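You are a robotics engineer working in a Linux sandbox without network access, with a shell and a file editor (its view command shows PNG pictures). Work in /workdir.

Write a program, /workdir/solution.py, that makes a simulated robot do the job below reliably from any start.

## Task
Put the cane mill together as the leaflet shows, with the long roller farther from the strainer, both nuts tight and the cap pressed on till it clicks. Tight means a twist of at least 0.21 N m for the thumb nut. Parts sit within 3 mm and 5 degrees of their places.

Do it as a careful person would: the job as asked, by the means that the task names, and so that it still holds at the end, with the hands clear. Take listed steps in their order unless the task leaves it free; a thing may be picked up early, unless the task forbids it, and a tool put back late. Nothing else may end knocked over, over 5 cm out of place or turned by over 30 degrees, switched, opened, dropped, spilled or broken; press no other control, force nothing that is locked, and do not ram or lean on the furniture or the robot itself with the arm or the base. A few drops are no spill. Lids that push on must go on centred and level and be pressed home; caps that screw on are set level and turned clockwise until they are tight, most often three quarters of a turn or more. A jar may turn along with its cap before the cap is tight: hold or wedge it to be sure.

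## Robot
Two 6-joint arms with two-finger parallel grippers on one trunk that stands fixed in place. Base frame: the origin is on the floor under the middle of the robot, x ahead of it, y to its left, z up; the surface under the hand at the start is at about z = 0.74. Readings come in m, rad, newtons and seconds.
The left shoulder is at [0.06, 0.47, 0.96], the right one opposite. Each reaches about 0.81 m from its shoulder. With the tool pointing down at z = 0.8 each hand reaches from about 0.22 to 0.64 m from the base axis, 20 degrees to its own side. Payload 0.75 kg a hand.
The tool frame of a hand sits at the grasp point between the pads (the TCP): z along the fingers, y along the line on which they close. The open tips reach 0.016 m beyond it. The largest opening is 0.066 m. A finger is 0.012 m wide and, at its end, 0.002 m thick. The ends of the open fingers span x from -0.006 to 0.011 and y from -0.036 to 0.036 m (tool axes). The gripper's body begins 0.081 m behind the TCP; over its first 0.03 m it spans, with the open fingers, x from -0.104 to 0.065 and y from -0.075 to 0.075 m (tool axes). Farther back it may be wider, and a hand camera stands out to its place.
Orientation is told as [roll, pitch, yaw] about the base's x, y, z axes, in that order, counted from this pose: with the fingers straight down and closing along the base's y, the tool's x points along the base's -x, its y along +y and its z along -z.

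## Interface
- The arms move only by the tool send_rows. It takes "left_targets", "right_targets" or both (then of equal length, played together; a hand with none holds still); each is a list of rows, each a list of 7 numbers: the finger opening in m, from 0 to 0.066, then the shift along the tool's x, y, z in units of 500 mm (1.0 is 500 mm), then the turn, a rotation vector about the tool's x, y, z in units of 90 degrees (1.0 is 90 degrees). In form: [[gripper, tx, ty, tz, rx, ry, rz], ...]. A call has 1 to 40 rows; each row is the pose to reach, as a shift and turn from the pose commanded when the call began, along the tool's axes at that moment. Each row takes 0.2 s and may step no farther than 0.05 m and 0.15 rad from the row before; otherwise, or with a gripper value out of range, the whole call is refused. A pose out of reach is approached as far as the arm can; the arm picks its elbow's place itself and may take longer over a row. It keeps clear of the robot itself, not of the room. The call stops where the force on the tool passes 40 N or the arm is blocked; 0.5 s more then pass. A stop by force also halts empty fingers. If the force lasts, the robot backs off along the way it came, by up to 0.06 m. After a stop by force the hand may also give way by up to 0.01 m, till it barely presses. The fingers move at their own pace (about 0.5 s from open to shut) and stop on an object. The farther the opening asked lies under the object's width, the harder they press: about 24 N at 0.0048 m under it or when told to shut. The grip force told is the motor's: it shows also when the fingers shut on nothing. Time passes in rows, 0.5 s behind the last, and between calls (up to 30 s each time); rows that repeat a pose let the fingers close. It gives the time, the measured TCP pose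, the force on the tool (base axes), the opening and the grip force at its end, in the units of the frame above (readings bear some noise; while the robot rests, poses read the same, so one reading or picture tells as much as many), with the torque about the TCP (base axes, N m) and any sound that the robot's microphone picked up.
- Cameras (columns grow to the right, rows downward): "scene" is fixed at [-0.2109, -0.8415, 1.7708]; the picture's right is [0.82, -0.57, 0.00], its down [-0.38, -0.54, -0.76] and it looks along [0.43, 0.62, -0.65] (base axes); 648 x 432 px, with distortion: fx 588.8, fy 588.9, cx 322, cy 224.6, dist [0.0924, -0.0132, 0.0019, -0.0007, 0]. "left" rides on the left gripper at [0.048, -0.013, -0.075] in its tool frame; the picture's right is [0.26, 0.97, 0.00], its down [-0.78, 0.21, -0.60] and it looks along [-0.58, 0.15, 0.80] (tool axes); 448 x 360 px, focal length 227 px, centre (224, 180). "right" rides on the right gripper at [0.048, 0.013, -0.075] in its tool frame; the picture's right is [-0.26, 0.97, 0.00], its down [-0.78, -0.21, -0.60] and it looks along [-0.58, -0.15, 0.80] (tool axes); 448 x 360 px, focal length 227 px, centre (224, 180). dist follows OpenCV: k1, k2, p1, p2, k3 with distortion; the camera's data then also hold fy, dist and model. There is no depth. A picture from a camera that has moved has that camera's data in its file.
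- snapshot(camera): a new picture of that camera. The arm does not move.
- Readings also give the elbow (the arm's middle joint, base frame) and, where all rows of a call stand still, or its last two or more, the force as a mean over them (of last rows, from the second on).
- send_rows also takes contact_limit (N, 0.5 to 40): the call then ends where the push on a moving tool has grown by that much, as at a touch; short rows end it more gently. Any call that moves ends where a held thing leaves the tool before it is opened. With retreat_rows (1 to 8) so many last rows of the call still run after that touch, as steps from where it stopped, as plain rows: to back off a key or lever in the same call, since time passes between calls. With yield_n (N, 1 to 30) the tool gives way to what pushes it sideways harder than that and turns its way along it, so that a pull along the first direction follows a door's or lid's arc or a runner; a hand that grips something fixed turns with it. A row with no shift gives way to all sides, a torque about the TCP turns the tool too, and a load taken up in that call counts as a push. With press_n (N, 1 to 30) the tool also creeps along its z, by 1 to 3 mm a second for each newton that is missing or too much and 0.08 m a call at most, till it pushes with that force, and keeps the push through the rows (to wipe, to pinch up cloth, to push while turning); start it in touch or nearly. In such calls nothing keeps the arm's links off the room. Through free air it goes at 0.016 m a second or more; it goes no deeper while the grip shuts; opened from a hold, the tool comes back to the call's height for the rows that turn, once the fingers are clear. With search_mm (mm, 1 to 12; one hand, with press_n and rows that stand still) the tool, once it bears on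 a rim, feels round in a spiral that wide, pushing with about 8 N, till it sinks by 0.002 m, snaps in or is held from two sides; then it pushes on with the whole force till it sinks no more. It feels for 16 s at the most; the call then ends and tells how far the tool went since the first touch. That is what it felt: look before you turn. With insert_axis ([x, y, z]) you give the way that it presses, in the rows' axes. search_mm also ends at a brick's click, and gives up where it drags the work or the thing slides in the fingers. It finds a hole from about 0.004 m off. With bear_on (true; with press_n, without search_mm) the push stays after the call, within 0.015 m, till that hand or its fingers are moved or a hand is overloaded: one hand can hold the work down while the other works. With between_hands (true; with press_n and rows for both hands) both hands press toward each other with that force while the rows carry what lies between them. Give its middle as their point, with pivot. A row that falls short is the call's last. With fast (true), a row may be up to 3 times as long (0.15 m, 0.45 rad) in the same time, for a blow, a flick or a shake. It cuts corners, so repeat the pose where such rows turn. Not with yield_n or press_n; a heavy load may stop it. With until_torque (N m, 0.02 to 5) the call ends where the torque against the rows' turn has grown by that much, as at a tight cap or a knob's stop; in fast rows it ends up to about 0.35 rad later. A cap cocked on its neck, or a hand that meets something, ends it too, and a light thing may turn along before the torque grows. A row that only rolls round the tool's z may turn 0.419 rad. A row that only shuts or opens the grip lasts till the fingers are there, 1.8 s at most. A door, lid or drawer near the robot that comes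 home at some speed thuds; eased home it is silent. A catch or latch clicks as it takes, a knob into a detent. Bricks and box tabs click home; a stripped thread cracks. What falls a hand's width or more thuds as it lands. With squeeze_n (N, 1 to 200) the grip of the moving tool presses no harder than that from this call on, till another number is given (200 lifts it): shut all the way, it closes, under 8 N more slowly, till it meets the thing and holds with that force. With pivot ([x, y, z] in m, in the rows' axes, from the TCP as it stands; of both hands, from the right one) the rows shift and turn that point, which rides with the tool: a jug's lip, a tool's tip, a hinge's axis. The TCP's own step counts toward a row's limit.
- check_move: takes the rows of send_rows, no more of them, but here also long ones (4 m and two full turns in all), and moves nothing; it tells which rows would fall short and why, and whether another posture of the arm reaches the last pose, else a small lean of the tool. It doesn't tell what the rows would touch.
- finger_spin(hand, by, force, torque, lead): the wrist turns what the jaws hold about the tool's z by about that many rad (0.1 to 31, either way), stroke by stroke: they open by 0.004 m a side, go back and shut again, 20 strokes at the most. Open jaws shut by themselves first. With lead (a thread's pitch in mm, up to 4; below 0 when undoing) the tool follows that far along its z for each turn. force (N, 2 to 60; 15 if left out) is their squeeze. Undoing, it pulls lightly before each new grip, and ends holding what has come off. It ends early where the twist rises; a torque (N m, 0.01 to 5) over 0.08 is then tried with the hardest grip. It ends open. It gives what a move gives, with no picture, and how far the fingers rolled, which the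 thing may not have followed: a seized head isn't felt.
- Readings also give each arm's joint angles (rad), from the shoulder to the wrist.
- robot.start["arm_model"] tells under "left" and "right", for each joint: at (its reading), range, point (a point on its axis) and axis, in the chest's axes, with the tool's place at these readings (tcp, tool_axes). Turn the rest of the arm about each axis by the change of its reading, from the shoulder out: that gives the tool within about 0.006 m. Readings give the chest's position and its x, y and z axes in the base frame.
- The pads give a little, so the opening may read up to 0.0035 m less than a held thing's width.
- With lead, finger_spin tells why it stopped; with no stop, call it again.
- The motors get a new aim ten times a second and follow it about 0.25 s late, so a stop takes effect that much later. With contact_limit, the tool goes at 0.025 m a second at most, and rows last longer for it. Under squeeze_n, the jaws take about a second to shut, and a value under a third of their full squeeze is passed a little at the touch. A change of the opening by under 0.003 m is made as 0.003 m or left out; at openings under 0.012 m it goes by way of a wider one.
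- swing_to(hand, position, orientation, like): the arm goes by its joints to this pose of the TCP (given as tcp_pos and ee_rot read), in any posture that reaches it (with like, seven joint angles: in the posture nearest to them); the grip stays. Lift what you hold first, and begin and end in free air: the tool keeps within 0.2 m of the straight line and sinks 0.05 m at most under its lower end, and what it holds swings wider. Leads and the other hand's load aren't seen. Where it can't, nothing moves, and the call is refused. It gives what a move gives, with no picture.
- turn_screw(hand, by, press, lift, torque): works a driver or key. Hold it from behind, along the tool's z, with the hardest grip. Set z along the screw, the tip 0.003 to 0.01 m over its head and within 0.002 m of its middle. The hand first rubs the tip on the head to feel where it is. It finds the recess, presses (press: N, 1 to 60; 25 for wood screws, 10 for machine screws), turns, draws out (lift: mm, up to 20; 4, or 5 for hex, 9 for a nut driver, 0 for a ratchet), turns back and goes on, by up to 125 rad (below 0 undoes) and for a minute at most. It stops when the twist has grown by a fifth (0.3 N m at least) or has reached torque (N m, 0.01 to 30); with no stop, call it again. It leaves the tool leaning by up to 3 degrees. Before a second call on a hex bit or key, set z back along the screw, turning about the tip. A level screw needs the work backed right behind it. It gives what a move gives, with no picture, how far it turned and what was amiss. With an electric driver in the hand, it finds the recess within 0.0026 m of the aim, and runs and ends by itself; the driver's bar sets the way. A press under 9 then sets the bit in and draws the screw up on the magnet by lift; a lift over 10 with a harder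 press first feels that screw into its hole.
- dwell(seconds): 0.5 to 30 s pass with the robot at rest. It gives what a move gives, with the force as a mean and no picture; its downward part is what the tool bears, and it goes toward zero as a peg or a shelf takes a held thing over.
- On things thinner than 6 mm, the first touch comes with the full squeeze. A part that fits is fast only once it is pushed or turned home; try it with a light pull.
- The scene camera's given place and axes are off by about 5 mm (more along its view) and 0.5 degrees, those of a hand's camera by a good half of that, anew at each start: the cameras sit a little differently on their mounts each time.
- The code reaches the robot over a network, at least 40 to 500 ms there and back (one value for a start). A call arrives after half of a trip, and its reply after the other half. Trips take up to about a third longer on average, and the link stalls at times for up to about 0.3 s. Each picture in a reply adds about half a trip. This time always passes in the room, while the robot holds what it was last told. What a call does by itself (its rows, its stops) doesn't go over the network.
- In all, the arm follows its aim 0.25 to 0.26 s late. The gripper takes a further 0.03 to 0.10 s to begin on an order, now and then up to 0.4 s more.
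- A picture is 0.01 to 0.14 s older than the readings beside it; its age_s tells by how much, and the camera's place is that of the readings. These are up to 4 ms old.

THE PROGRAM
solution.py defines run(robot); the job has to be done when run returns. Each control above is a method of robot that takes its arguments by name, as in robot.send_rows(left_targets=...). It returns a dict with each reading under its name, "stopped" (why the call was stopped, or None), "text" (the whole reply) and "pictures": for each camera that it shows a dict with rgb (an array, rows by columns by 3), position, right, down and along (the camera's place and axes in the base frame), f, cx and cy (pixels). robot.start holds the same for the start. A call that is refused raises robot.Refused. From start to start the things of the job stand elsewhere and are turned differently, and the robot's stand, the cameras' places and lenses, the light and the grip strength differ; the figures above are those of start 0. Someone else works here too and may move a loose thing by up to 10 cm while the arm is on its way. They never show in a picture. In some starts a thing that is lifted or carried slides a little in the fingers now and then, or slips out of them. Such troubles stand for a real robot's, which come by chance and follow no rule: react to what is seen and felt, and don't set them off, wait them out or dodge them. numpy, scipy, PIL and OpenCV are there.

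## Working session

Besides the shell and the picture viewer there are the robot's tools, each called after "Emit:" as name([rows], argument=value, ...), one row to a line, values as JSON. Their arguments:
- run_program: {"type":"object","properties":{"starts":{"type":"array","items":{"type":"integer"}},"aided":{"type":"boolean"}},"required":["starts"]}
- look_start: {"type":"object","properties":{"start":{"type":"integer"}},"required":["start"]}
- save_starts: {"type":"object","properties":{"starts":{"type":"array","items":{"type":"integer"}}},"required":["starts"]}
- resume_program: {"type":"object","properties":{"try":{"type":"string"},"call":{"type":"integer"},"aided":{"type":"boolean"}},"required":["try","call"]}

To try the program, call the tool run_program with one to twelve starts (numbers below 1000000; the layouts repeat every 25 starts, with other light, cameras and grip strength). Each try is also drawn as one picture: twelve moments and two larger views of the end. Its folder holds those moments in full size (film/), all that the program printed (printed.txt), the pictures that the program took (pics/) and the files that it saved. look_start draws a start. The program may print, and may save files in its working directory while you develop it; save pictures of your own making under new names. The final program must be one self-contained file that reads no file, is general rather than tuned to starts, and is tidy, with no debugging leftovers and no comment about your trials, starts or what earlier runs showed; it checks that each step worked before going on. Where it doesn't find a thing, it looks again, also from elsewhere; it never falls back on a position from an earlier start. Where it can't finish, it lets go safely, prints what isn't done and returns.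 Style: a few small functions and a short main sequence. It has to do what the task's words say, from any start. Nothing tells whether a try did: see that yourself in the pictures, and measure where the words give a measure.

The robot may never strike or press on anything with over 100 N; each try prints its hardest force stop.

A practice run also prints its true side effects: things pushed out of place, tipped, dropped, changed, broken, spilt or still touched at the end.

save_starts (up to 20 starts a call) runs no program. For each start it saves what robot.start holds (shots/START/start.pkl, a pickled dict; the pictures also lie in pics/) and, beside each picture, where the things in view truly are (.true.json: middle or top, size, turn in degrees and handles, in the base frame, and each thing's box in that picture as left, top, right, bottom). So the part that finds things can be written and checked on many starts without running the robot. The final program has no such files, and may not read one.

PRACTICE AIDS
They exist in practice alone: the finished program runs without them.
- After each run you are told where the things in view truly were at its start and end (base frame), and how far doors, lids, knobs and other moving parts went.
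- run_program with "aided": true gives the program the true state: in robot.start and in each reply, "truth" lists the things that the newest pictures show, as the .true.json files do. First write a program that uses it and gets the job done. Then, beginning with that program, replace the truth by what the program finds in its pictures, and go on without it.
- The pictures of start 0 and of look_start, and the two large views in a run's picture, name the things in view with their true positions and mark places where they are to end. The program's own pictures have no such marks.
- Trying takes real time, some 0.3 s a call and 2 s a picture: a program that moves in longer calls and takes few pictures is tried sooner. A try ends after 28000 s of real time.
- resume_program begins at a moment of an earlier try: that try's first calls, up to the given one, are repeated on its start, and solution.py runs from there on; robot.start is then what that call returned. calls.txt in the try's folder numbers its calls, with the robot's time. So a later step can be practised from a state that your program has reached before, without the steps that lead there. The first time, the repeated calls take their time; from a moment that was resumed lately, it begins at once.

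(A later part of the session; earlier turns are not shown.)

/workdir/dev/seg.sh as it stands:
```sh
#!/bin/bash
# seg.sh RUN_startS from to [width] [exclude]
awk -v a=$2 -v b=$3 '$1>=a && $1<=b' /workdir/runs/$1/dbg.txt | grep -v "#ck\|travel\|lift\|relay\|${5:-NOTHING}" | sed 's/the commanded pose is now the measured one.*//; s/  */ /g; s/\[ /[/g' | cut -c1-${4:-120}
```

```bash
cd /workdir
dev/seg.sh 043_start113 240 300 130 'found' | head -50
```

```text
241 placed [-0.8 0.4 -0.5 -5.5 -3.5 83.2] f 0.77 0.70
241 TRUTH [0.47, -0.077, 0.854] -80.0 0 [0.79, 0.918]
241 ===== long roller left seat score 1.06 w 15.6 from [320.1 283.3 739.8] tilts [28, 28] t 595.9
245 see [-0.9 -0.2 -0.9 -2.5 -0.9 -283.1] f 0.64
247 see [-0.3 -0.1 0.9 -0.5 1.1 -10.2] f 0.58
248 grasp err [-0.5 -0.7 -0.3 -0.2 3.5 2.5]
248 TRUTH [0.318, 0.289, 0.818] 62.0 0 [0.74, 0.895]
251 wide 0.22 -> 0.23
251 hand [1.6 0.1 -0.1 -4.9 -5.3 5.7] f 0.22 w 14.3
251 goal merit 0.95
255 wide 0.21 -> 0.23
255 hand [1.2 -0.1 1.1 3. 9.9 1.5] f 0.21 w 14.3
255 mill [1.8 -2.8 -2.2] f 0.68 ERR [-3.9 5.1 86.9 9. 14.7 -7.2]
257 SETBACK the long roller is not in the fingers
274 recheck mill [0.9 -0.2 0.1 -0.8 -9.1 -3. ] f 0.53 2351
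287 recheck mill [0.7 0.8 0. 1.1 -5.2 -0.1] f 0.48 2200
```

```bash
cd /workdir; grep  "=====\|SETBACK\|HEARD\|closer\|found.*True\|STOPPED" runs/043_start105/dbg.txt | cut -c1-130 | head -24; echo;  grep  "=====\|SETBACK\|HEARD\|closer\|found.*True\|STOPPED" runs/043_start113/dbg.txt | cut -c1-130 | head -30
```

```text
77  found long roller True f 0.38 [553.3 195.7 759.2] 80
92   closer f 0.35 [557.  202.4 761.9] 89
92  found long roller True f 0.35 [ 647.1 -536.   825.8] 95
104   closer f 0.23 [ 636.5 -528.2  830.8] 101
150  found long roller True f 0.46 [554.2 193.2 761.1] 89
166   closer f 0.38 [460.4 223.7 762.7] 90
166 ===== bush right seat score 1.59 w 31.5 from [215.8  71.  740.1] tilts [10, 10] t 505.9
211 ===== bush right seat score 1.59 w 31.5 from [ 313.7 -298.6  739.9] tilts [10, 10] t 665.4
243 ===== strainer right seat score 1.56 w 12.0 from [ 284.8 -382.8  740.9] tilts [20, 20] t 741.9
265 ===== short roller left RELAY score 0.55 w 47.5 from [460.4 223.7 762.7] tilts [10, 80] t 565.7
283 STOPPED the arm fell short ["left hand out of reach, approached as far as the arm can: row 1 (row 1: the arm can't take that p
284 ===== short roller left seat score 1.41 w 47.5 from [481.8 190.3 740. ] tilts [41, 41] t 870.2
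288 SETBACK the short roller is not where it was
303  found short roller True f 0.53 [406.6  34.6 763.6] 90
319   closer f 0.53 [406.8  35.2 762.4] 90
319 SETBACK no short roller is within reach
335 SETBACK no short roller is within reach
351 SETBACK no short roller is within reach
367 SETBACK no short roller is within reach
383 SETBACK no short roller is within reach

77 ===== bush right seat score 1.59 w 31.5 from [ 458.  -545.1  738.8] tilts [10, 10] t 162.7
81 SETBACK the bush is not where it was
96 ===== bush right seat score 1.70 w 31.5 from [ 435.3 -589.   740.5] tilts [10, 10] t 280.9
151 ===== bush left seat score 1.41 w 31.5 from [587.3  65.  741.4] tilts [35, 35] t 238.2
187 ===== strainer right seat score 1.56 w 12.0 from [ 346.2 -402.2  741. ] tilts [20, 20] t 417.7
211 ===== short roller left seat score 1.41 w 47.5 from [456.  282.2 738.9] tilts [35, 35] t 486.2
241 ===== long roller left seat score 1.06 w 15.6 from [320.1 283.3 739.8] tilts [28, 28] t 595.9
257 SETBACK the long roller is not in the fingers
274  found long roller True f 0.20 [462.8 -32.3 799.6] 2
274  found long roller True f 0.20 [462.8 -32.3 799.6] 2
287  found long roller True f 0.17 [470.  -28.5 792.2] 1
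287  found long roller True f 0.17 [470.  -28.5 792.2] 1
333  found long roller True f 0.21 [467.1 -26.5 792.6] 0
333  found long roller True f 0.21 [467.1 -26.5 792.6] 0
333 SETBACK the long roller is nowhere to be seen
349  found long roller True f 0.25 [ 581.8 -261.6  742. ] 0
349  found long roller True f 0.25 [ 581.8 -261.6  742. ] 0
351  found long roller True f 0.25 [ 581.8 -261.6  742. ] 0
351  found long roller True f 0.25 [ 581.8 -261.6  742. ] 0
395  found long roller True f 0.17 [467.9 -28.2 790.9] 0
395  found long roller True f 0.17 [467.9 -28.2 790.9] 0
395 SETBACK the long roller is nowhere to be seen
408  found long roller True f 0.29 [ 680.7 -307.3  791.3] 71
408  found long roller True f 0.29 [ 680.7 -307.3  791.3] 71
410  found long roller True f 0.29 [ 680.7 -307.3  791.3] 71
410  found long roller True f 0.29 [ 680.7 -307.3  791.3] 71
454  found long roller True f 0.18 [468.9 -34.1 789.1] 1
454  found long roller True f 0.18 [468.9 -34.1 789.1] 1
454 SETBACK the long roller is nowhere to be seen
468  found long roller True f 0.24 [ 713.6 -159.8  803. ] 90
```

```bash
cd /workdir; for r in 042 043; do for d in runs/${r}_start*; do a=$(ls -tr --time-style=+%H:%M -l $d/pics 2>/dev/null | awk 'NR==2{print $6}'); echo "$(basename $d) firstpic $a ck $(ls -tr --time-style=+%H:%M -l $d/ck_*.pkl | awk 'NR==1{print $6}') dbg $(date -r $d/dbg.txt +%H:%M) film $(date -r $d/film.png +%H:%M) $(tail -1 $d/printed.txt | cut -c1-40)"; done; done; date -r solution.py +%H:%M; uptime
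```

```text
042_start100 firstpic 00:00 ck 03:36 dbg 04:35 film 00:00 calls 1166 real s 3831 cpu 264
042_start103 firstpic 00:00 ck 03:36 dbg 04:40 film 00:00 calls 1309 real s 4135 cpu 471
042_start110 firstpic 00:00 ck 03:36 dbg 04:27 film 00:00 calls 854 real s 3316 cpu 87
042_start111 firstpic 00:00 ck 03:36 dbg 03:57 film 00:00 calls 543 real s 1538 cpu 197
042_start112 firstpic 00:00 ck 03:38 dbg 04:30 film 00:00 calls 876 real s 3491 cpu 150
042_start118 firstpic 00:00 ck 03:40 dbg 04:18 film 00:00 calls 1054 real s 2837 cpu 472
042_start119 firstpic 00:00 ck 03:38 dbg 03:55 film 00:00 calls 473 real s 1386 cpu 132
042_start120 firstpic 00:00 ck 03:36 dbg 03:46 film 00:00 calls 343 real s 886 cpu 80
042_start121 firstpic 00:00 ck 03:37 dbg 04:40 film 00:00 calls 1037 real s 4114 cpu 166
042_start122 firstpic 00:00 ck 03:36 dbg 04:35 film 00:00 calls 914 real s 3817 cpu 87
042_start123 firstpic 00:00 ck 03:35 dbg 04:25 film 00:00 calls 826 real s 3217 cpu 91
042_start124 firstpic 00:00 ck 03:37 dbg 04:16 film 00:00 calls 742 real s 2682 cpu 128
043_start101 firstpic 00:00 ck 06:51 dbg 07:48 film 00:00 calls 910 real s 3761 cpu 102
043_start102 firstpic 00:00 ck 06:51 dbg 08:29 film 00:00 calls 1488 real s 6193 cpu 433
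043_start104 firstpic 00:00 ck 06:51 dbg 07:41 film 00:00 calls 928 real s 3337 cpu 144
043_start105 firstpic 00:00 ck 06:55 dbg 07:05 film 00:00 calls 385 real s 1203 cpu 146
043_start106 firstpic 00:00 ck 06:51 dbg 07:40 film 00:00 calls 939 real s 3247 cpu 167
043_start109 firstpic 00:00 ck 06:51 dbg 07:53 film 00:00 calls 1191 real s 4068 cpu 274
043_start113 firstpic 00:00 ck 06:51 dbg 07:11 film 00:00 calls 578 real s 1534 cpu 205
043_start114 firstpic 00:00 ck 06:51 dbg 07:51 film 00:00 calls 966 real s 3905 cpu 105
043_start116 firstpic 00:00 ck 06:51 dbg 08:08 film 00:00 calls 1328 real s 4988 cpu 644
043_start118 firstpic 00:00 ck 06:53 dbg 08:16 film 00:00 calls 1507 real s 5441 cpu 375
043_start119 firstpic 00:00 ck 06:52 dbg 08:23 film 00:00 calls 1341 real s 5863 cpu 233
043_start120 firstpic 00:00 ck 06:51 dbg 07:55 film 00:00 calls 1009 real s 4169 cpu 141
06:45
 11:21:55 up 1 day,  3:41,  0 users,  load average: 0.08, 0.03, 0.01
```

```bash
cd /workdir && wc -l src/*.py && cat build.py && cat src/o_main.py
```

```text
   107 src/a_geom.py
    94 src/b_shape.py
    71 src/c_parts.py
   129 src/d_fit.py
   128 src/e_kin.py
   115 src/e_room.py
   238 src/f_arm.py
   221 src/g_plan.py
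    70 src/h_calib.py
   166 src/i_cell.py
   184 src/j_find.py
   166 src/k_hold.py
   144 src/l_survey.py
   188 src/m_steps.py
   117 src/n_nuts.py
   154 src/o_main.py
  2292 total
import sys,glob
args=[a for a in sys.argv[1:] if a!='--final']
text=''.join(open(f).read() for f in sorted(glob.glob('/workdir/src/*.py')))
if '--final' in sys.argv: text=''.join(l for l in text.splitlines(True) if not l.rstrip().endswith('# dbg'))
for n in args: text+='\n\n'+open(f'/workdir/dev/{n}.py').read()
compile(text,'solution.py','exec')
open('/workdir/solution.py','w').write(text)


# ---------------------------------------------------------------- the job

MOST_ACTIONS, MOST_SETBACKS = 20, 7
DRAG, POST_GRIP = 0.034, Grip((0, 0, 58), 17.8, (35, 41, 47, 53), range(0, 360, 15), depth=8)


def dragged(mill, post, shift):
    """Where the mill slides and turns to when one of its posts is pulled along."""
    lever = mill[:3, :3] @ post[:3, 3]
    return moved(mill, 0.6 * shift, 0.4 * np.cross(lever, shift) / (lever @ lever))


def draw_nearer(cell):
    """Pulls the bare mill by a post a little toward the shoulder on whose side there is more room."""
    terrain, neighbours, choices = cell.terrain(), Terrain(cell.fixtures + [part.shape for part in cell.parts]), []
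    for arm in cell.arms:
        post = pose([0, np.sign(arm.shoulder[1]) * POST_Y * MM, 0])
        way, tools = -arm.outward(cell.mill @ post), post @ POST_GRIP.tools
        room = neighbours.gaps(apply(dragged(cell.mill, post, DRAG * way), edge_points(loft(TRAY, [(1, 15), (1, 20)]), 30))).min()
        scores = merits(arm, terrain, cell.mill @ tools, 0.04, 0.06, 0.6) - 0.5 * (cell.mill @ tools)[:, :3, 2] @ way
        choices.append((scores.max() + 60 * min(room, 0.015), arm, tools[scores.argmax()], post, way))
    _, arm, tool, post, way = max(choices, key=lambda choice: choice[0])
    P('===== DRAG', arm.side, mm(way), 'score %.2f' % _, round(180 - np.degrees(tilt_of(tool))))  # dbg
    cell.use(arm)
    cell.travel(arm, raised(cell.mill @ tool, 0.06), terrain)
    grasp = cell.sight_mill(arm.look(), cell.mill) @ tool
    arm.glide(raised(grasp, 0.012), 0.04)
    arm.nudge(grasp)
    arm.grip(0, 4)
    start, pull, done = arm.tool, 0.0, 0.0
    while DRAG - done > 0.004 and pull < done + 0.035 and arm.width > 0.014:
        pull += min(DRAG - done, 0.008)
        arm.glide(moved(start, pull * way), step=0.002, free=False)
        done = (apply(arm.tool, PAD) - apply(start, PAD)) @ way
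        P('  pull', mm(pull), mm(apply(arm.tool, PAD) - apply(start, PAD)), mm(arm.width), extra(arm.reply))  # dbg
    cell.mill = dragged(cell.mill, post, done * way)
    arm.relax()
    arm.grip(0.04)
    arm.follow(arm.column(arm.q)[1:4])
    look_about(cell, cell.mill[:3, 3])


def rehearse(cell, plan):
    """Where the hand sees the mill before it takes a part that will hide the seat."""
    if plan.part.kind != "bridge" and not (plan.part.kind in KEYED and cell.setbacks >= 1):
        return cell.mill
    cell.travel(plan.arm, raised(plan.goal @ plan.tool, plan.seat.gates[0] + 0.01 * (plan.part.kind in KEYED)), cell.terrain())
    seen = cell.sight_mill(view := plan.arm.look(), cell.mill)
    cell.sight_shafts(view, seen)
    return seen


def carry(cell, plan):
    """Takes a part to its seat, or to a spot on the way there."""
    P('=====', plan.part.kind, plan.arm.side, 'seat' if plan.seat else 'RELAY', 'score %.2f' % plan.score, 'w', mm(plan.grip.width), 'from', mm(plan.start[:3, 3]), 'tilts', [round(180 - np.degrees(tilt_of(T @ plan.tool))) for T in (plan.start, plan.goal)], 't', plan.arm.reply['time_s'])  # dbg
    cell.use(plan.arm)
    seen = rehearse(cell, plan) if plan.seat else None
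    hold = take(cell, plan)
    if hold and plan.seat:
        Insertion(hold, plan.seat, seen).run()
    elif hold:
        hold.put_down(turns_of(plan.part.kind, plan.goal))


def secure(cell, part):
    if part.kind == "nut":
        Tightening(cell, part).run()
    elif part.kind in ("bush", "crank", "cap"):
        press_home(cell, part)
    else:
        check_seated(cell, part)


def free_hand(cell):
    """Puts down what is still in the fingers, or forgets what has left them."""
    arm = cell.busy
    if cell.hold and cell.hold.firm:
        arm.relax()
        cell.hold.put_down()
    elif cell.hold:
        cell.lose(cell.hold.part)
        arm.burden, cell.hold = 0.0, None
    if arm.opening == 0:
        arm.grip(min(arm.width + 0.01, OPEN))
    arm.relax()


def recover(cell, seat):
    """Looks where things went wrong. A part that has fallen into its seat counts as put there."""
    place = cell.busy.tool[:3, 3]
    free_hand(cell)
    look_about(cell, place, None if cell.occupant(seat) else seat)
    for part in [] if cell.occupant(seat) else cell.loose(seat.kind):
        T = min(cell.goals(seat), key=lambda goal: np.linalg.norm(difference(goal, part.pose)))
        gap = difference(part.pose, T)
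        if np.linalg.norm(gap[:2]) < 0.004 and gap[2] < (0.016 if seat.kind in (*PRESSES, "nut") else 0.003) and np.linalg.norm(gap[3:5]) < 0.25:
            part.pose, part.seat = T, seat


def advance(cell, seat):
    """Does the next thing toward filling a seat. Tells when it is done."""
    if cell.area is None:
        survey(cell)
    elif part := cell.occupant(seat):
        secure(cell, part)
        return True
    elif seat is SEATS[0] and cell.setbacks < 3 and np.linalg.norm(cell.mill[:3, 3] - cell.first_place) < 0.022 and too_far(cell):
        cell.setbacks += 0.75
        draw_nearer(cell)
    elif cell.loose(seat.kind):
        carry(cell, plan_ahead(cell, seat) or choose(cell, seat))
    else:
        identify(cell, sum((look_round(cell, arm) for arm in cell.arms), []), seat)
        if not cell.loose(seat.kind):
            raise Setback(f"the {seat.kind} is nowhere to be seen")
    return False


def fill(cell, seat):
    """Tells whether the seat got filled."""
    cell.setbacks, troubled = 0, False
    for _ in range(MOST_ACTIONS):
        try:
            if troubled and cell.area is not None:
                recover(cell, seat)
            troubled = False
            if advance(cell, seat):
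                return True
        except Setback as trouble:
            print(f"{seat.kind}: {trouble}")
            P('SETBACK', trouble)  # dbg
            cell.setbacks, troubled = cell.setbacks + 1, True
            if cell.setbacks > MOST_SETBACKS:
                break
    return False


def withdraw(cell):
    for _ in range(3):
        try:
            free_hand(cell)
            return cell.park(cell.busy)
        except Setback as trouble:
            print(f"withdrawing: {trouble}")


def run(robot):
    cell, left = Cell(robot), list(SEATS)
    while left and fill(cell, left[0]):
        left.pop(0)
    withdraw(cell)
    print("Not done: " + ", ".join(seat.kind for seat in left) if left else "The mill is put together.")
```

```bash
cd /workdir && cat src/k_hold.py src/m_steps.py
```

```text
# ---------------------------------------------------------------- a part in the fingers

LEEWAY = {"bridge": (0.004, 0.003), "guide": (0.008, 0.008), "gear": (0.008, 0.015), "crank": (0.008, 0.015)}
TIP_CORNERS = np.array([[8.6, 0, 16], [-1.2, 0, 16]]) * MM
STRAIGHT = np.zeros(3)


def grasp_for(plan):
    """The planned grasp, on the part as it was last seen, with the fingertips off the ground."""
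    part, period = plan.part, 2 * np.pi / SYMMETRY.get(plan.part.kind, 1000)
    T = part.pose @ pose(yaw=period * np.rint(yaw_of(inverse(part.pose) @ plan.start) / period)) @ plan.tool
    return raised(T, max(0, edge_points(part.shape)[:, 2].min() + 0.0012 - apply(T, TIP_CORNERS)[:, 2].min()))


def take(cell, plan):
    """Comes down on a part, looking twice on the way, and lifts it. Stops short if it lies otherwise than planned."""
    arm, part, planned = plan.arm, plan.part, grasp_for(plan)
    height = max(0.045, edge_points(part.shape)[:, 2].max() + 0.03 - planned[2, 3])
    while height > 0.03 and arm.ease(arm.backward(raised(planned, height))) < 0.1:
        height -= 0.01
    cell.travel(arm, moved(raised(planned, height), -0.004 * arm.outward(planned)), cell.terrain())
    cell.sight_part(arm.look(), part, lookalikes(part.kind, part.pose, part.tumbled), 0.01, 30)
    if np.linalg.norm(difference(grasp_for(plan), planned) / np.repeat([np.clip(0.015 * plan.ease, 0.003, 0.015), 0.25], 3)) > 1:
        cell.setbacks += 0.25
        return None
    arm.glide(raised(grasp_for(plan), 0.012), plan.grip.opening)
    cell.sight_part(arm.look(), part, [part.pose], 0.003, 6)
    grasp = grasp_for(plan)
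    for _ in range(3):
        arm.nudge(grasp)
        if np.linalg.norm(apply(arm.tool, PAD) - apply(grasp, PAD)) < 0.002:
            break
    P(' grasp err', mm(difference(arm.tool, grasp))); truth(part)  # dbg
    arm.grip(0, 4)
    cell.hold = Hold(cell, plan)
    cell.hold.lift()
    return cell.hold


class Hold:
    """A part in the fingers. Its goal is given in the world as this arm sees it."""

    def __init__(self, cell, plan):
        self.cell, self.arm, self.part, self.grip, self.meant = cell, plan.arm, plan.part, plan.grip, plan.goal @ plan.tool
        self.pose, self.goal = inverse(self.arm.tool) @ self.part.pose, self.part.pose

    @property
    def shape(self):
        return SHAPES[self.part.kind].at(self.pose)

    @property
    def error(self):
        return difference(self.arm.tool @ self.pose, self.goal)

    @property
    def firm(self):
        return self.arm.opening == 0 and max(self.grip.width - 0.004, 0.001) < self.arm.width < self.grip.width + 0.004

    def check(self):
        if not self.firm:
            raise Setback(f"the {self.part.kind} is not in the fingers")

    def tool_for(self, height):
        return raised(self.goal, height) @ inverse(self.pose)

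    def look(self):
        """Takes a picture and finds in it how the part now sits in the fingers."""
        self.check()
        view, shape = self.arm.look(), SHAPES[self.part.kind]
        camera, view.camera = view.camera, self.arm.mount
        T, found, _ = fit(shape, self.pose, [view], [0.002, 0.0015, 0.002, 0.02, 0.04, 0.02], search=5, reaches=(4, 3, 2))
        if found < 0.55:
            swings = [pose(PAD, about(1, angle)) @ pose(-PAD) @ self.pose for angle in np.arange(-0.48, 0.5, 0.08)]
            wide = max((fit(shape, guess, [view], [0.004, 0.001, 0.004, 0.02, 0.06, 0.02], search=12, reaches=(6, 4, 3, 2)) for guess in swings),
                       key=lambda result: result[1])
            P('  wide %.2f -> %.2f' % (found, wide[1]))  # dbg
            T, found, _ = wide if wide[1] > found + 0.05 else (T, found, _)
        d = difference(T, self.pose)  # dbg
        if found < .55 or np.abs(d[:3]).max() > .001 or np.abs(d[3:]).max() > .02: P(' hand', mm(d), 'f %.2f' % found, 'w', mm(self.arm.width))  # dbg
        note('hand', self.arm, view, self.part.kind, T, found, self.cell)  # dbg
        self.pose, view.camera = T, camera
        return view

    def lift(self):
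        """Lifts the part; if the shoulder does not bring it up, it counts as heavier and the elbow lifts it."""
        self.check()
        self.arm.burden, low = WEIGHTS.get(self.part.kind, 0.0), self.arm.tool[2, 3]
        P(' lift moment %.1f' % self.arm.moment(self.arm.q + self.arm.misreading(self.arm.q), self.arm.burden))  # dbg
        self.arm.follow(self.arm.column(self.arm.q)[1:3])
        if self.arm.tool[2, 3] < low + RUNG:
            self.arm.burden += 2.5
            self.arm.follow(self.arm.column(self.arm.q)[1:3])
        self.look()

    def choose_goal(self, goals, seat=None):
        """Takes the goal that suits the way the part is held, as near as can be to the one meant. Tells whether any does."""
        arm, tools, (drop, rise, hover) = self.arm, goals @ inverse(self.pose), heights_at(seat)
        q = np.nan_to_num(arm.backward(raised(tools, hover)) - arm.misreading(arm.q))
        merit = merits(arm, self.cell.terrain(self.part), raised(tools, drop), self.grip.opening, rise - drop, 1.5)
        merit = np.minimum(merit, (q[:, 1] - arm.steepest) / 0.04 + 0.3)
        best = np.argmax(np.minimum(merit, 0.6) - np.linalg.norm((tools - self.meant) * [0.4, 0.4, 0.4, 1], axis=(1, 2)))
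        P(' goal merit %.2f' % merit[best])  # dbg
        self.goal = goals[best]
        return merit[best] > -0.2

    def hover(self, height):
        """Carries the part to over its goal, at least this high, and as high as it takes to keep well clear."""
        arm, terrain, balls = self.arm, self.cell.terrain(self.part), np.r_[gripper_balls(self.arm.width), load_balls(self.shape)]
        heights = height + np.arange(0, 0.1, 0.004)
        tools = np.array([self.tool_for(h) for h in heights])
        T = tools[np.argmax(np.minimum(terrain.clearance(tools, balls), 0.02) - 0.05 * heights + np.minimum(arm.ease(arm.backward(tools)), 0))]
        self.cell.travel(arm, moved(T, -0.004 * arm.outward(T)), terrain, self.shape)

    def step(self, height, probe=STRAIGHT, free=True):
        """Brings the part to a height over its goal, shifted and turned by the probe."""
        T = moved(raised(self.goal, height), [*probe[:2], 0], probe[2] * UP) @ inverse(self.pose)
        self.arm.nudge(T, self.pose[:3, 3], LEEWAY.get(self.part.kind, (0.008, 0.05)), free=free)

    def centre(self, height, probe, tries):
        """Comes down to a height in ever shorter steps, till the part is right over its goal."""
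        log = []  # dbg
        for count in range(tries):
            error = self.error
            off = np.linalg.norm(error[:2] - probe[:2]) + abs(error[5] - probe[2]) * {"bridge": 0.09, "gear": 0.01, "crank": 0.01}.get(self.part.kind, 0)
            if off < 0.0006 + 0.0001 * count and height - 0.0015 < error[2] < height + 0.002:
                break
            self.step(max(height, 0.6 * height + 0.4 * error[2] - 0.0005), probe)
            log.append(mm(self.error[:3]).tolist())  # dbg
        P(' centre', log, mm(self.error[3:]))  # dbg

    def sink(self, height, probe=STRAIGHT):
        """Lowers the part to a height, with a wiggle if it catches. Tells whether it got there."""
        self.step(height - 0.0025, probe, free=False)
        log = [mm(self.error[:3]).tolist()]  # dbg
        for size in (0.0012, 0.0022):
            if self.error[2] > height:
                self.arm.wiggle(size, self.pose[:3, 3])
                log.append(mm(self.error[:3]).tolist())  # dbg
        P(' sink', mm(height), log, mm(self.error[3:]))  # dbg
        self.check()
        return self.error[2] <= height

    def release(self):
        self.arm.grip(self.grip.opening - 0.002)
        self.arm.burden, self.cell.hold = 0.0, None
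        self.arm.relax()
        self.arm.follow(self.arm.column(self.arm.q)[1:3])

    def put_down(self, spots=()):
        """Sets the part down on one of these spots, or else wherever there is room, upright if it can, or where it was taken."""
        arm = self.arm
        choices = (spots, self.cell.spots(self.part, 0), self.part.pose[None], self.cell.spots(self.part, np.pi / 2))
        if not any(len(goals) and self.choose_goal(goals) for goals in choices):
            self.goal = self.part.pose
        self.cell.travel(arm, arm.true_pose(arm.column(arm.readings_for(self.tool_for(0)))[1]), self.cell.terrain(self.part), self.shape)
        self.look()
        arm.glide(self.tool_for(0.006))
        arm.glide(self.tool_for(-0.0015), step=0.003, free=False)
        P(' put down', mm(self.goal[:3, 3]), mm(self.error))  # dbg
        self.part.pose, self.part.stopovers = moved(self.goal, [*self.error[:2], 0]), self.part.stopovers + 1
        self.release()
        if 0.5 < tilt_of(self.goal) < 2.6:
            self.cell.lose(self.part)
            look_about(self.cell, self.goal[:3, 3])


# ---------------------------------------------------------------- putting parts in their seats

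# Shifts to try where a part catches, with a turn in units of what each kind can bear.
PROBES = np.c_[np.r_[[[0, 0]] * 2, 1.3 * polygon(5)[[0, 2, 4, 1, 3]], 2.6 * polygon(7, 0.4)[[0, 3, 6, 2, 5, 1, 4]]] * MM,
               [0, 0, 1, -1, 0, 2, -2, 0, 1, -1, 0, 1, -1, 0]]
PROBE_TURNS = {"bridge": 0.005, "guide": 0.015, "gear": 0.06, "crank": 0.06}
# What is pressed home: the height of its top, the fingers' opening and their sways (mm), and the forces to try (N).
PRESSES = {"bush": (19, 21, (9, -2, 6), (13, 14, 16, 18)), "crank": (15.7, 19, (5, -2, 3), (12, 14, 16, 18)),
           "gear": (21.8, 19, (5, -2, 3), (8, 10, 12)), "cap": (16.5, 3, (), (13, 16, 19, 22, 25))}


class Insertion:
    """Brings a held part into its seat, by where the hand's camera sees the mill."""

    def __init__(self, hold, seat, seen):
        self.hold, self.cell, self.seat, self.seen = hold, hold.cell, seat, seen
        if not hold.choose_goal(self.cell.goals(seat), seat):
            raise Setback(f"the {seat.kind} cannot be set in as it is held")
        self.place, self.probes = inverse(self.cell.mill) @ hold.goal, PROBES * [1, 1, PROBE_TURNS.get(seat.kind, 0)]
        hold.goal = self.seen @ self.place

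    def look(self):
        hold = self.hold
        view = hold.look()
        cover = hold.shape.at(hold.arm.tool)
        self.seen = self.cell.sight_mill(view, self.seen, cover, 0.05 if self.seat.kind == "bridge" else 1)
        hold.goal = self.seen @ self.place
        if self.seat.shaft:
            shaft = self.cell.sight_turn(view, self.cell.seated(self.seat.shaft)[0], self.seen, cover)
            self.place = self.place @ pose(yaw=wrap(yaw_of(inverse(hold.goal) @ shaft), np.pi / 2) * (self.seat.kind in KEYED))
            hold.goal = self.seen @ self.place
            hold.goal[:2, 3] = apply(shaft, [0, 0, 0.13])[:2]
        P(' mill', mm(difference(self.seen, self.cell.mill))[:3], 'f %.2f' % self.cell.found, 'ERR', mm(self.hold.error))  # dbg

    def approach(self):
        hold, gate = self.hold, self.seat.gates[0]
        hold.hover(gate + 0.012)
        self.look()
        if hold.error[2] > gate + 0.035:
            hold.step(hold.error[2] - 0.008)
        hold.step(min(hold.error[2] - 0.002, gate + 0.009))
        self.look()

    def thread(self, gate):
        """Gets the part past a height at which it may catch. Gives the probe that did it."""
        hold, depth = self.hold, max(gate - 0.003, self.seat.drop)
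        for count, probe in enumerate(self.probes):
            if count:
                hold.arm.relax()
                hold.step(gate + 0.005, probe)
                self.look()
            hold.centre(gate + 0.002, probe, 4 if gate == self.seat.gates[0] else 3)
            truth(hold.part, hold.goal)  # dbg
            if np.linalg.norm(hold.error[:2]) > 0.012 or np.linalg.norm(hold.error[3:5]) > 0.25:
                break
            if hold.sink(depth, probe) and hold.look() and hold.error[2] < depth + 0.0015:
                return probe
        hold.step(self.seat.rise)
        raise Setback(f"the {self.seat.kind} does not go in")

    def mesh(self, other):
        """Turns the held gear, and its roller with it, till its teeth stand over the other gear's gaps."""
        hold, roller = self.hold, self.cell.seated(self.seat.shaft)[0]
        hold.sink(0.016)
        self.cell.sight_turn(hold.look(), other, self.seen, hold.shape.at(hold.arm.tool))
        turn = wrap(np.pi / 12 - yaw_of(inverse(self.cell.mill) @ other.pose) - yaw_of(self.place), np.pi / 6)
        P(' mesh %.1f' % np.degrees(turn))  # dbg
        self.place, roller.pose = self.place @ pose(yaw=turn), roller.pose @ pose(yaw=turn)
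        hold.arm.relax()
        for share in (0.5, 1):
            hold.step(0.013, share * (turn + np.clip(turn, -0.05, 0.05)) * UP)
        hold.goal = hold.goal @ pose(yaw=turn)

    def lower(self, probe):
        """Takes the part down the rest of the way."""
        hold, drop = self.hold, self.seat.drop
        for height in np.linspace(hold.error[2], drop, 1 + int(np.ceil(max(hold.error[2] - drop, 0) / 0.009)))[1:]:
            if not any(hold.sink(height, probe + extra) or hold.error[2] < drop + 0.0015 for extra in self.probes[1:8]):
                hold.step(self.seat.rise)
                raise Setback(f"the {self.seat.kind} does not go down")

    def run(self):
        hold, seat = self.hold, self.seat
        self.approach()
        probe = [self.thread(gate) for gate in seat.gates][-1] * [1, 1, 0]
        for other in self.cell.seated("gear") if seat.kind == "gear" else ():
            self.mesh(other)
        self.lower(probe)
        if seat.kind == "cap":
            for arm in self.cell.arms:
                arm.clicked = False
            hold.arm.lean(8, hold.pose[:3, 3])
            P(' cap', mm(hold.error)); truth(hold.part, hold.goal)  # dbg
        hold.part.pose, hold.part.seat = self.cell.mill @ self.place, seat
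        hold.release()


def inspect(cell, arm, part):
    """A seated part's place and its pose, as the hand's camera sees them. A part that is not there is forgotten."""
    view = arm.look()
    seen = cell.sight_mill(view, cell.mill, part.shape, without=part)
    place, others = seen @ inverse(cell.mill) @ part.pose, cell.assembly(part).at(seen)
    guesses = [raised(T, height) for height in (0, 0.006, 0.012) for T in lookalikes(part.kind, place, part.tumbled)]
    T, found, _ = max((fit(SHAPES[part.kind], guess, [view], [0.0007, 0.0007, 0.003, 0.03, 0.03, 0.1], others, search=4) for guess in guesses),
                      key=lambda result: result[1])
    note('placed', arm, view, part.kind, T, found, cell)  # dbg
    P(' placed', mm(difference(T, place)), 'f %.2f %.2f' % (cell.found, found)); truth(part)  # dbg
    if found < 0.38:
        cell.lose(part)
        raise Setback(f"the {part.kind} is not in its seat")
    if T[2, 2] < 0:
        part.pose, part.seat = part.pose @ inverse(place) @ T, None
        raise Setback(f"the {part.kind} is upside down")
    if part.kind not in ("bridge", "guide"):
        part.pose = part.pose @ pose(yaw=yaw_of(inverse(place) @ T))
    cell.sight_shafts(view, seen)
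    return place, T


def lowest_corner(axes):
    """The point of the fingertips that meets a level face first."""
    weights = np.exp(-(TIP_CORNERS - TIP_CORNERS.mean(0)) @ axes[2] / 0.001)
    return weights @ TIP_CORNERS / weights.sum()


def stand_over(cell, part):
    """Brings a hand over a seated part, from where its fingertips can come down on the part's top. Gives that arm."""
    top, opening, *_ = PRESSES.get(part.kind, (edge_points(SHAPES[part.kind])[:, 2].max() / MM, 30))
    heading, tilt = (angles.ravel() for angles in np.meshgrid(np.arange(HEADINGS) * 2 * np.pi / HEADINGS, np.radians([20, 28, 33, 38, 43, 48])))
    tools = np.array([pose(apply(part.pose, top * MM * UP) - axes @ lowest_corner(axes), axes) for axes in aimed(heading, tilt)])
    terrain, choices = cell.terrain(part, [HANDLE.at(part.pose)] * (part.kind == "crank")), []
    for arm in cell.arms:
        q = np.nan_to_num(arm.backward(tools))
        scores = np.minimum(merits(arm, terrain, tools, opening * MM + 0.004, 0.035), 0.5) - 0.8 * np.abs(tilt - 0.5) - 0.1 * np.abs(q[:, 3])
        scores += 0.2 * (arm is cell.busy) - 0.03 * np.abs(q - arm.q).sum(1) + cell.whim() * cell.dice.random(len(q))
        choices.append((scores.max(), arm, tools[scores.argmax()]))
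    _, arm, T = max(choices, key=lambda choice: choice[0])
    P(' stand over', arm.side, '%.2f tilt %.0f' % (_, np.degrees(np.pi - tilt_of(T))))  # dbg
    cell.use(arm)
    cell.travel(arm, moved(raised(T, 0.035), -0.004 * arm.outward(T)), cell.terrain())
    return arm


def press(arm, T, kind, force):
    """Sets the fingertips down on a part in this pose, toward its high side, leans on it and rises again."""
    (top, opening, sways, _), axes = PRESSES[kind], arm.tool[:3, :3]
    ahead = unit(np.cross(axes[:, 1], UP))
    ahead *= np.sign(ahead @ arm.outward(T))
    point, tip = apply(T, top * MM * UP) + ahead * np.clip(-0.08 * T[:3, 2] @ ahead, -0.005, 0.005) * bool(sways), lowest_corner(axes)
    tool = pose(point - axes @ tip, axes)
    arm.glide(raised(tool, 0.012), max(opening * MM, 0.034 * bool(sways)))
    arm.nudge(raised(tool, 0.006), tip, opening=opening * MM)
    arm.nudge(raised(tool, 0.002), tip)
    arm.nudge(raised(tool, -0.002), tip)
    err = lambda A: mm((apply(A, tip) - point) @ np.c_[ahead, np.cross(UP, ahead), UP]); before = err(arm.tool)  # dbg
    arm.lean(force, tip, [ahead * sway * MM for sway in sways])
    P(' leant', before, err(arm.tool))  # dbg
    arm.glide(raised(arm.tool, 0.01))
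    arm.glide(raised(tool, 0.035), OPEN)


def press_home(cell, part):
    """Presses a part till it is down, or the cap till it clicks, a little harder each time."""
    arm, droop = stand_over(cell, part), 0.06 * (part.kind == "crank")
    for count, force in enumerate(PRESSES[part.kind][3] + (0,)):
        place, T = inspect(cell, arm, part)
        flat = count and (T - place)[2, 3] < 0.0026 + 0.0003 * count and tilt_of(inverse(place) @ T) < 0.026 + 0.007 * count + droop
        if any(hand.clicked for hand in cell.arms) if part.kind == "cap" else flat:
            return
        if force:
            press(arm, T, part.kind, force)
    raise Setback(f"the {part.kind} does not go home")


def check_seated(cell, part):
    """Makes sure that a part has come down in its seat; if not, it counts as loose again."""
    arm = cell.busy if cell.setbacks == 0 else stand_over(cell, part)
    for _ in range(2):
        place, T = inspect(cell, arm, part)
        if (T - place)[2, 3] < 0.003:
            return
        arm = stand_over(cell, part)
    if part.kind in PRESSES and (T - place)[2, 3] < 0.008 and cell.setbacks < 2:
        return press_home(cell, part)
    part.pose, part.seat = part.pose @ inverse(place) @ T, None
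    raise Setback(f"the {part.kind} sits too high")
```

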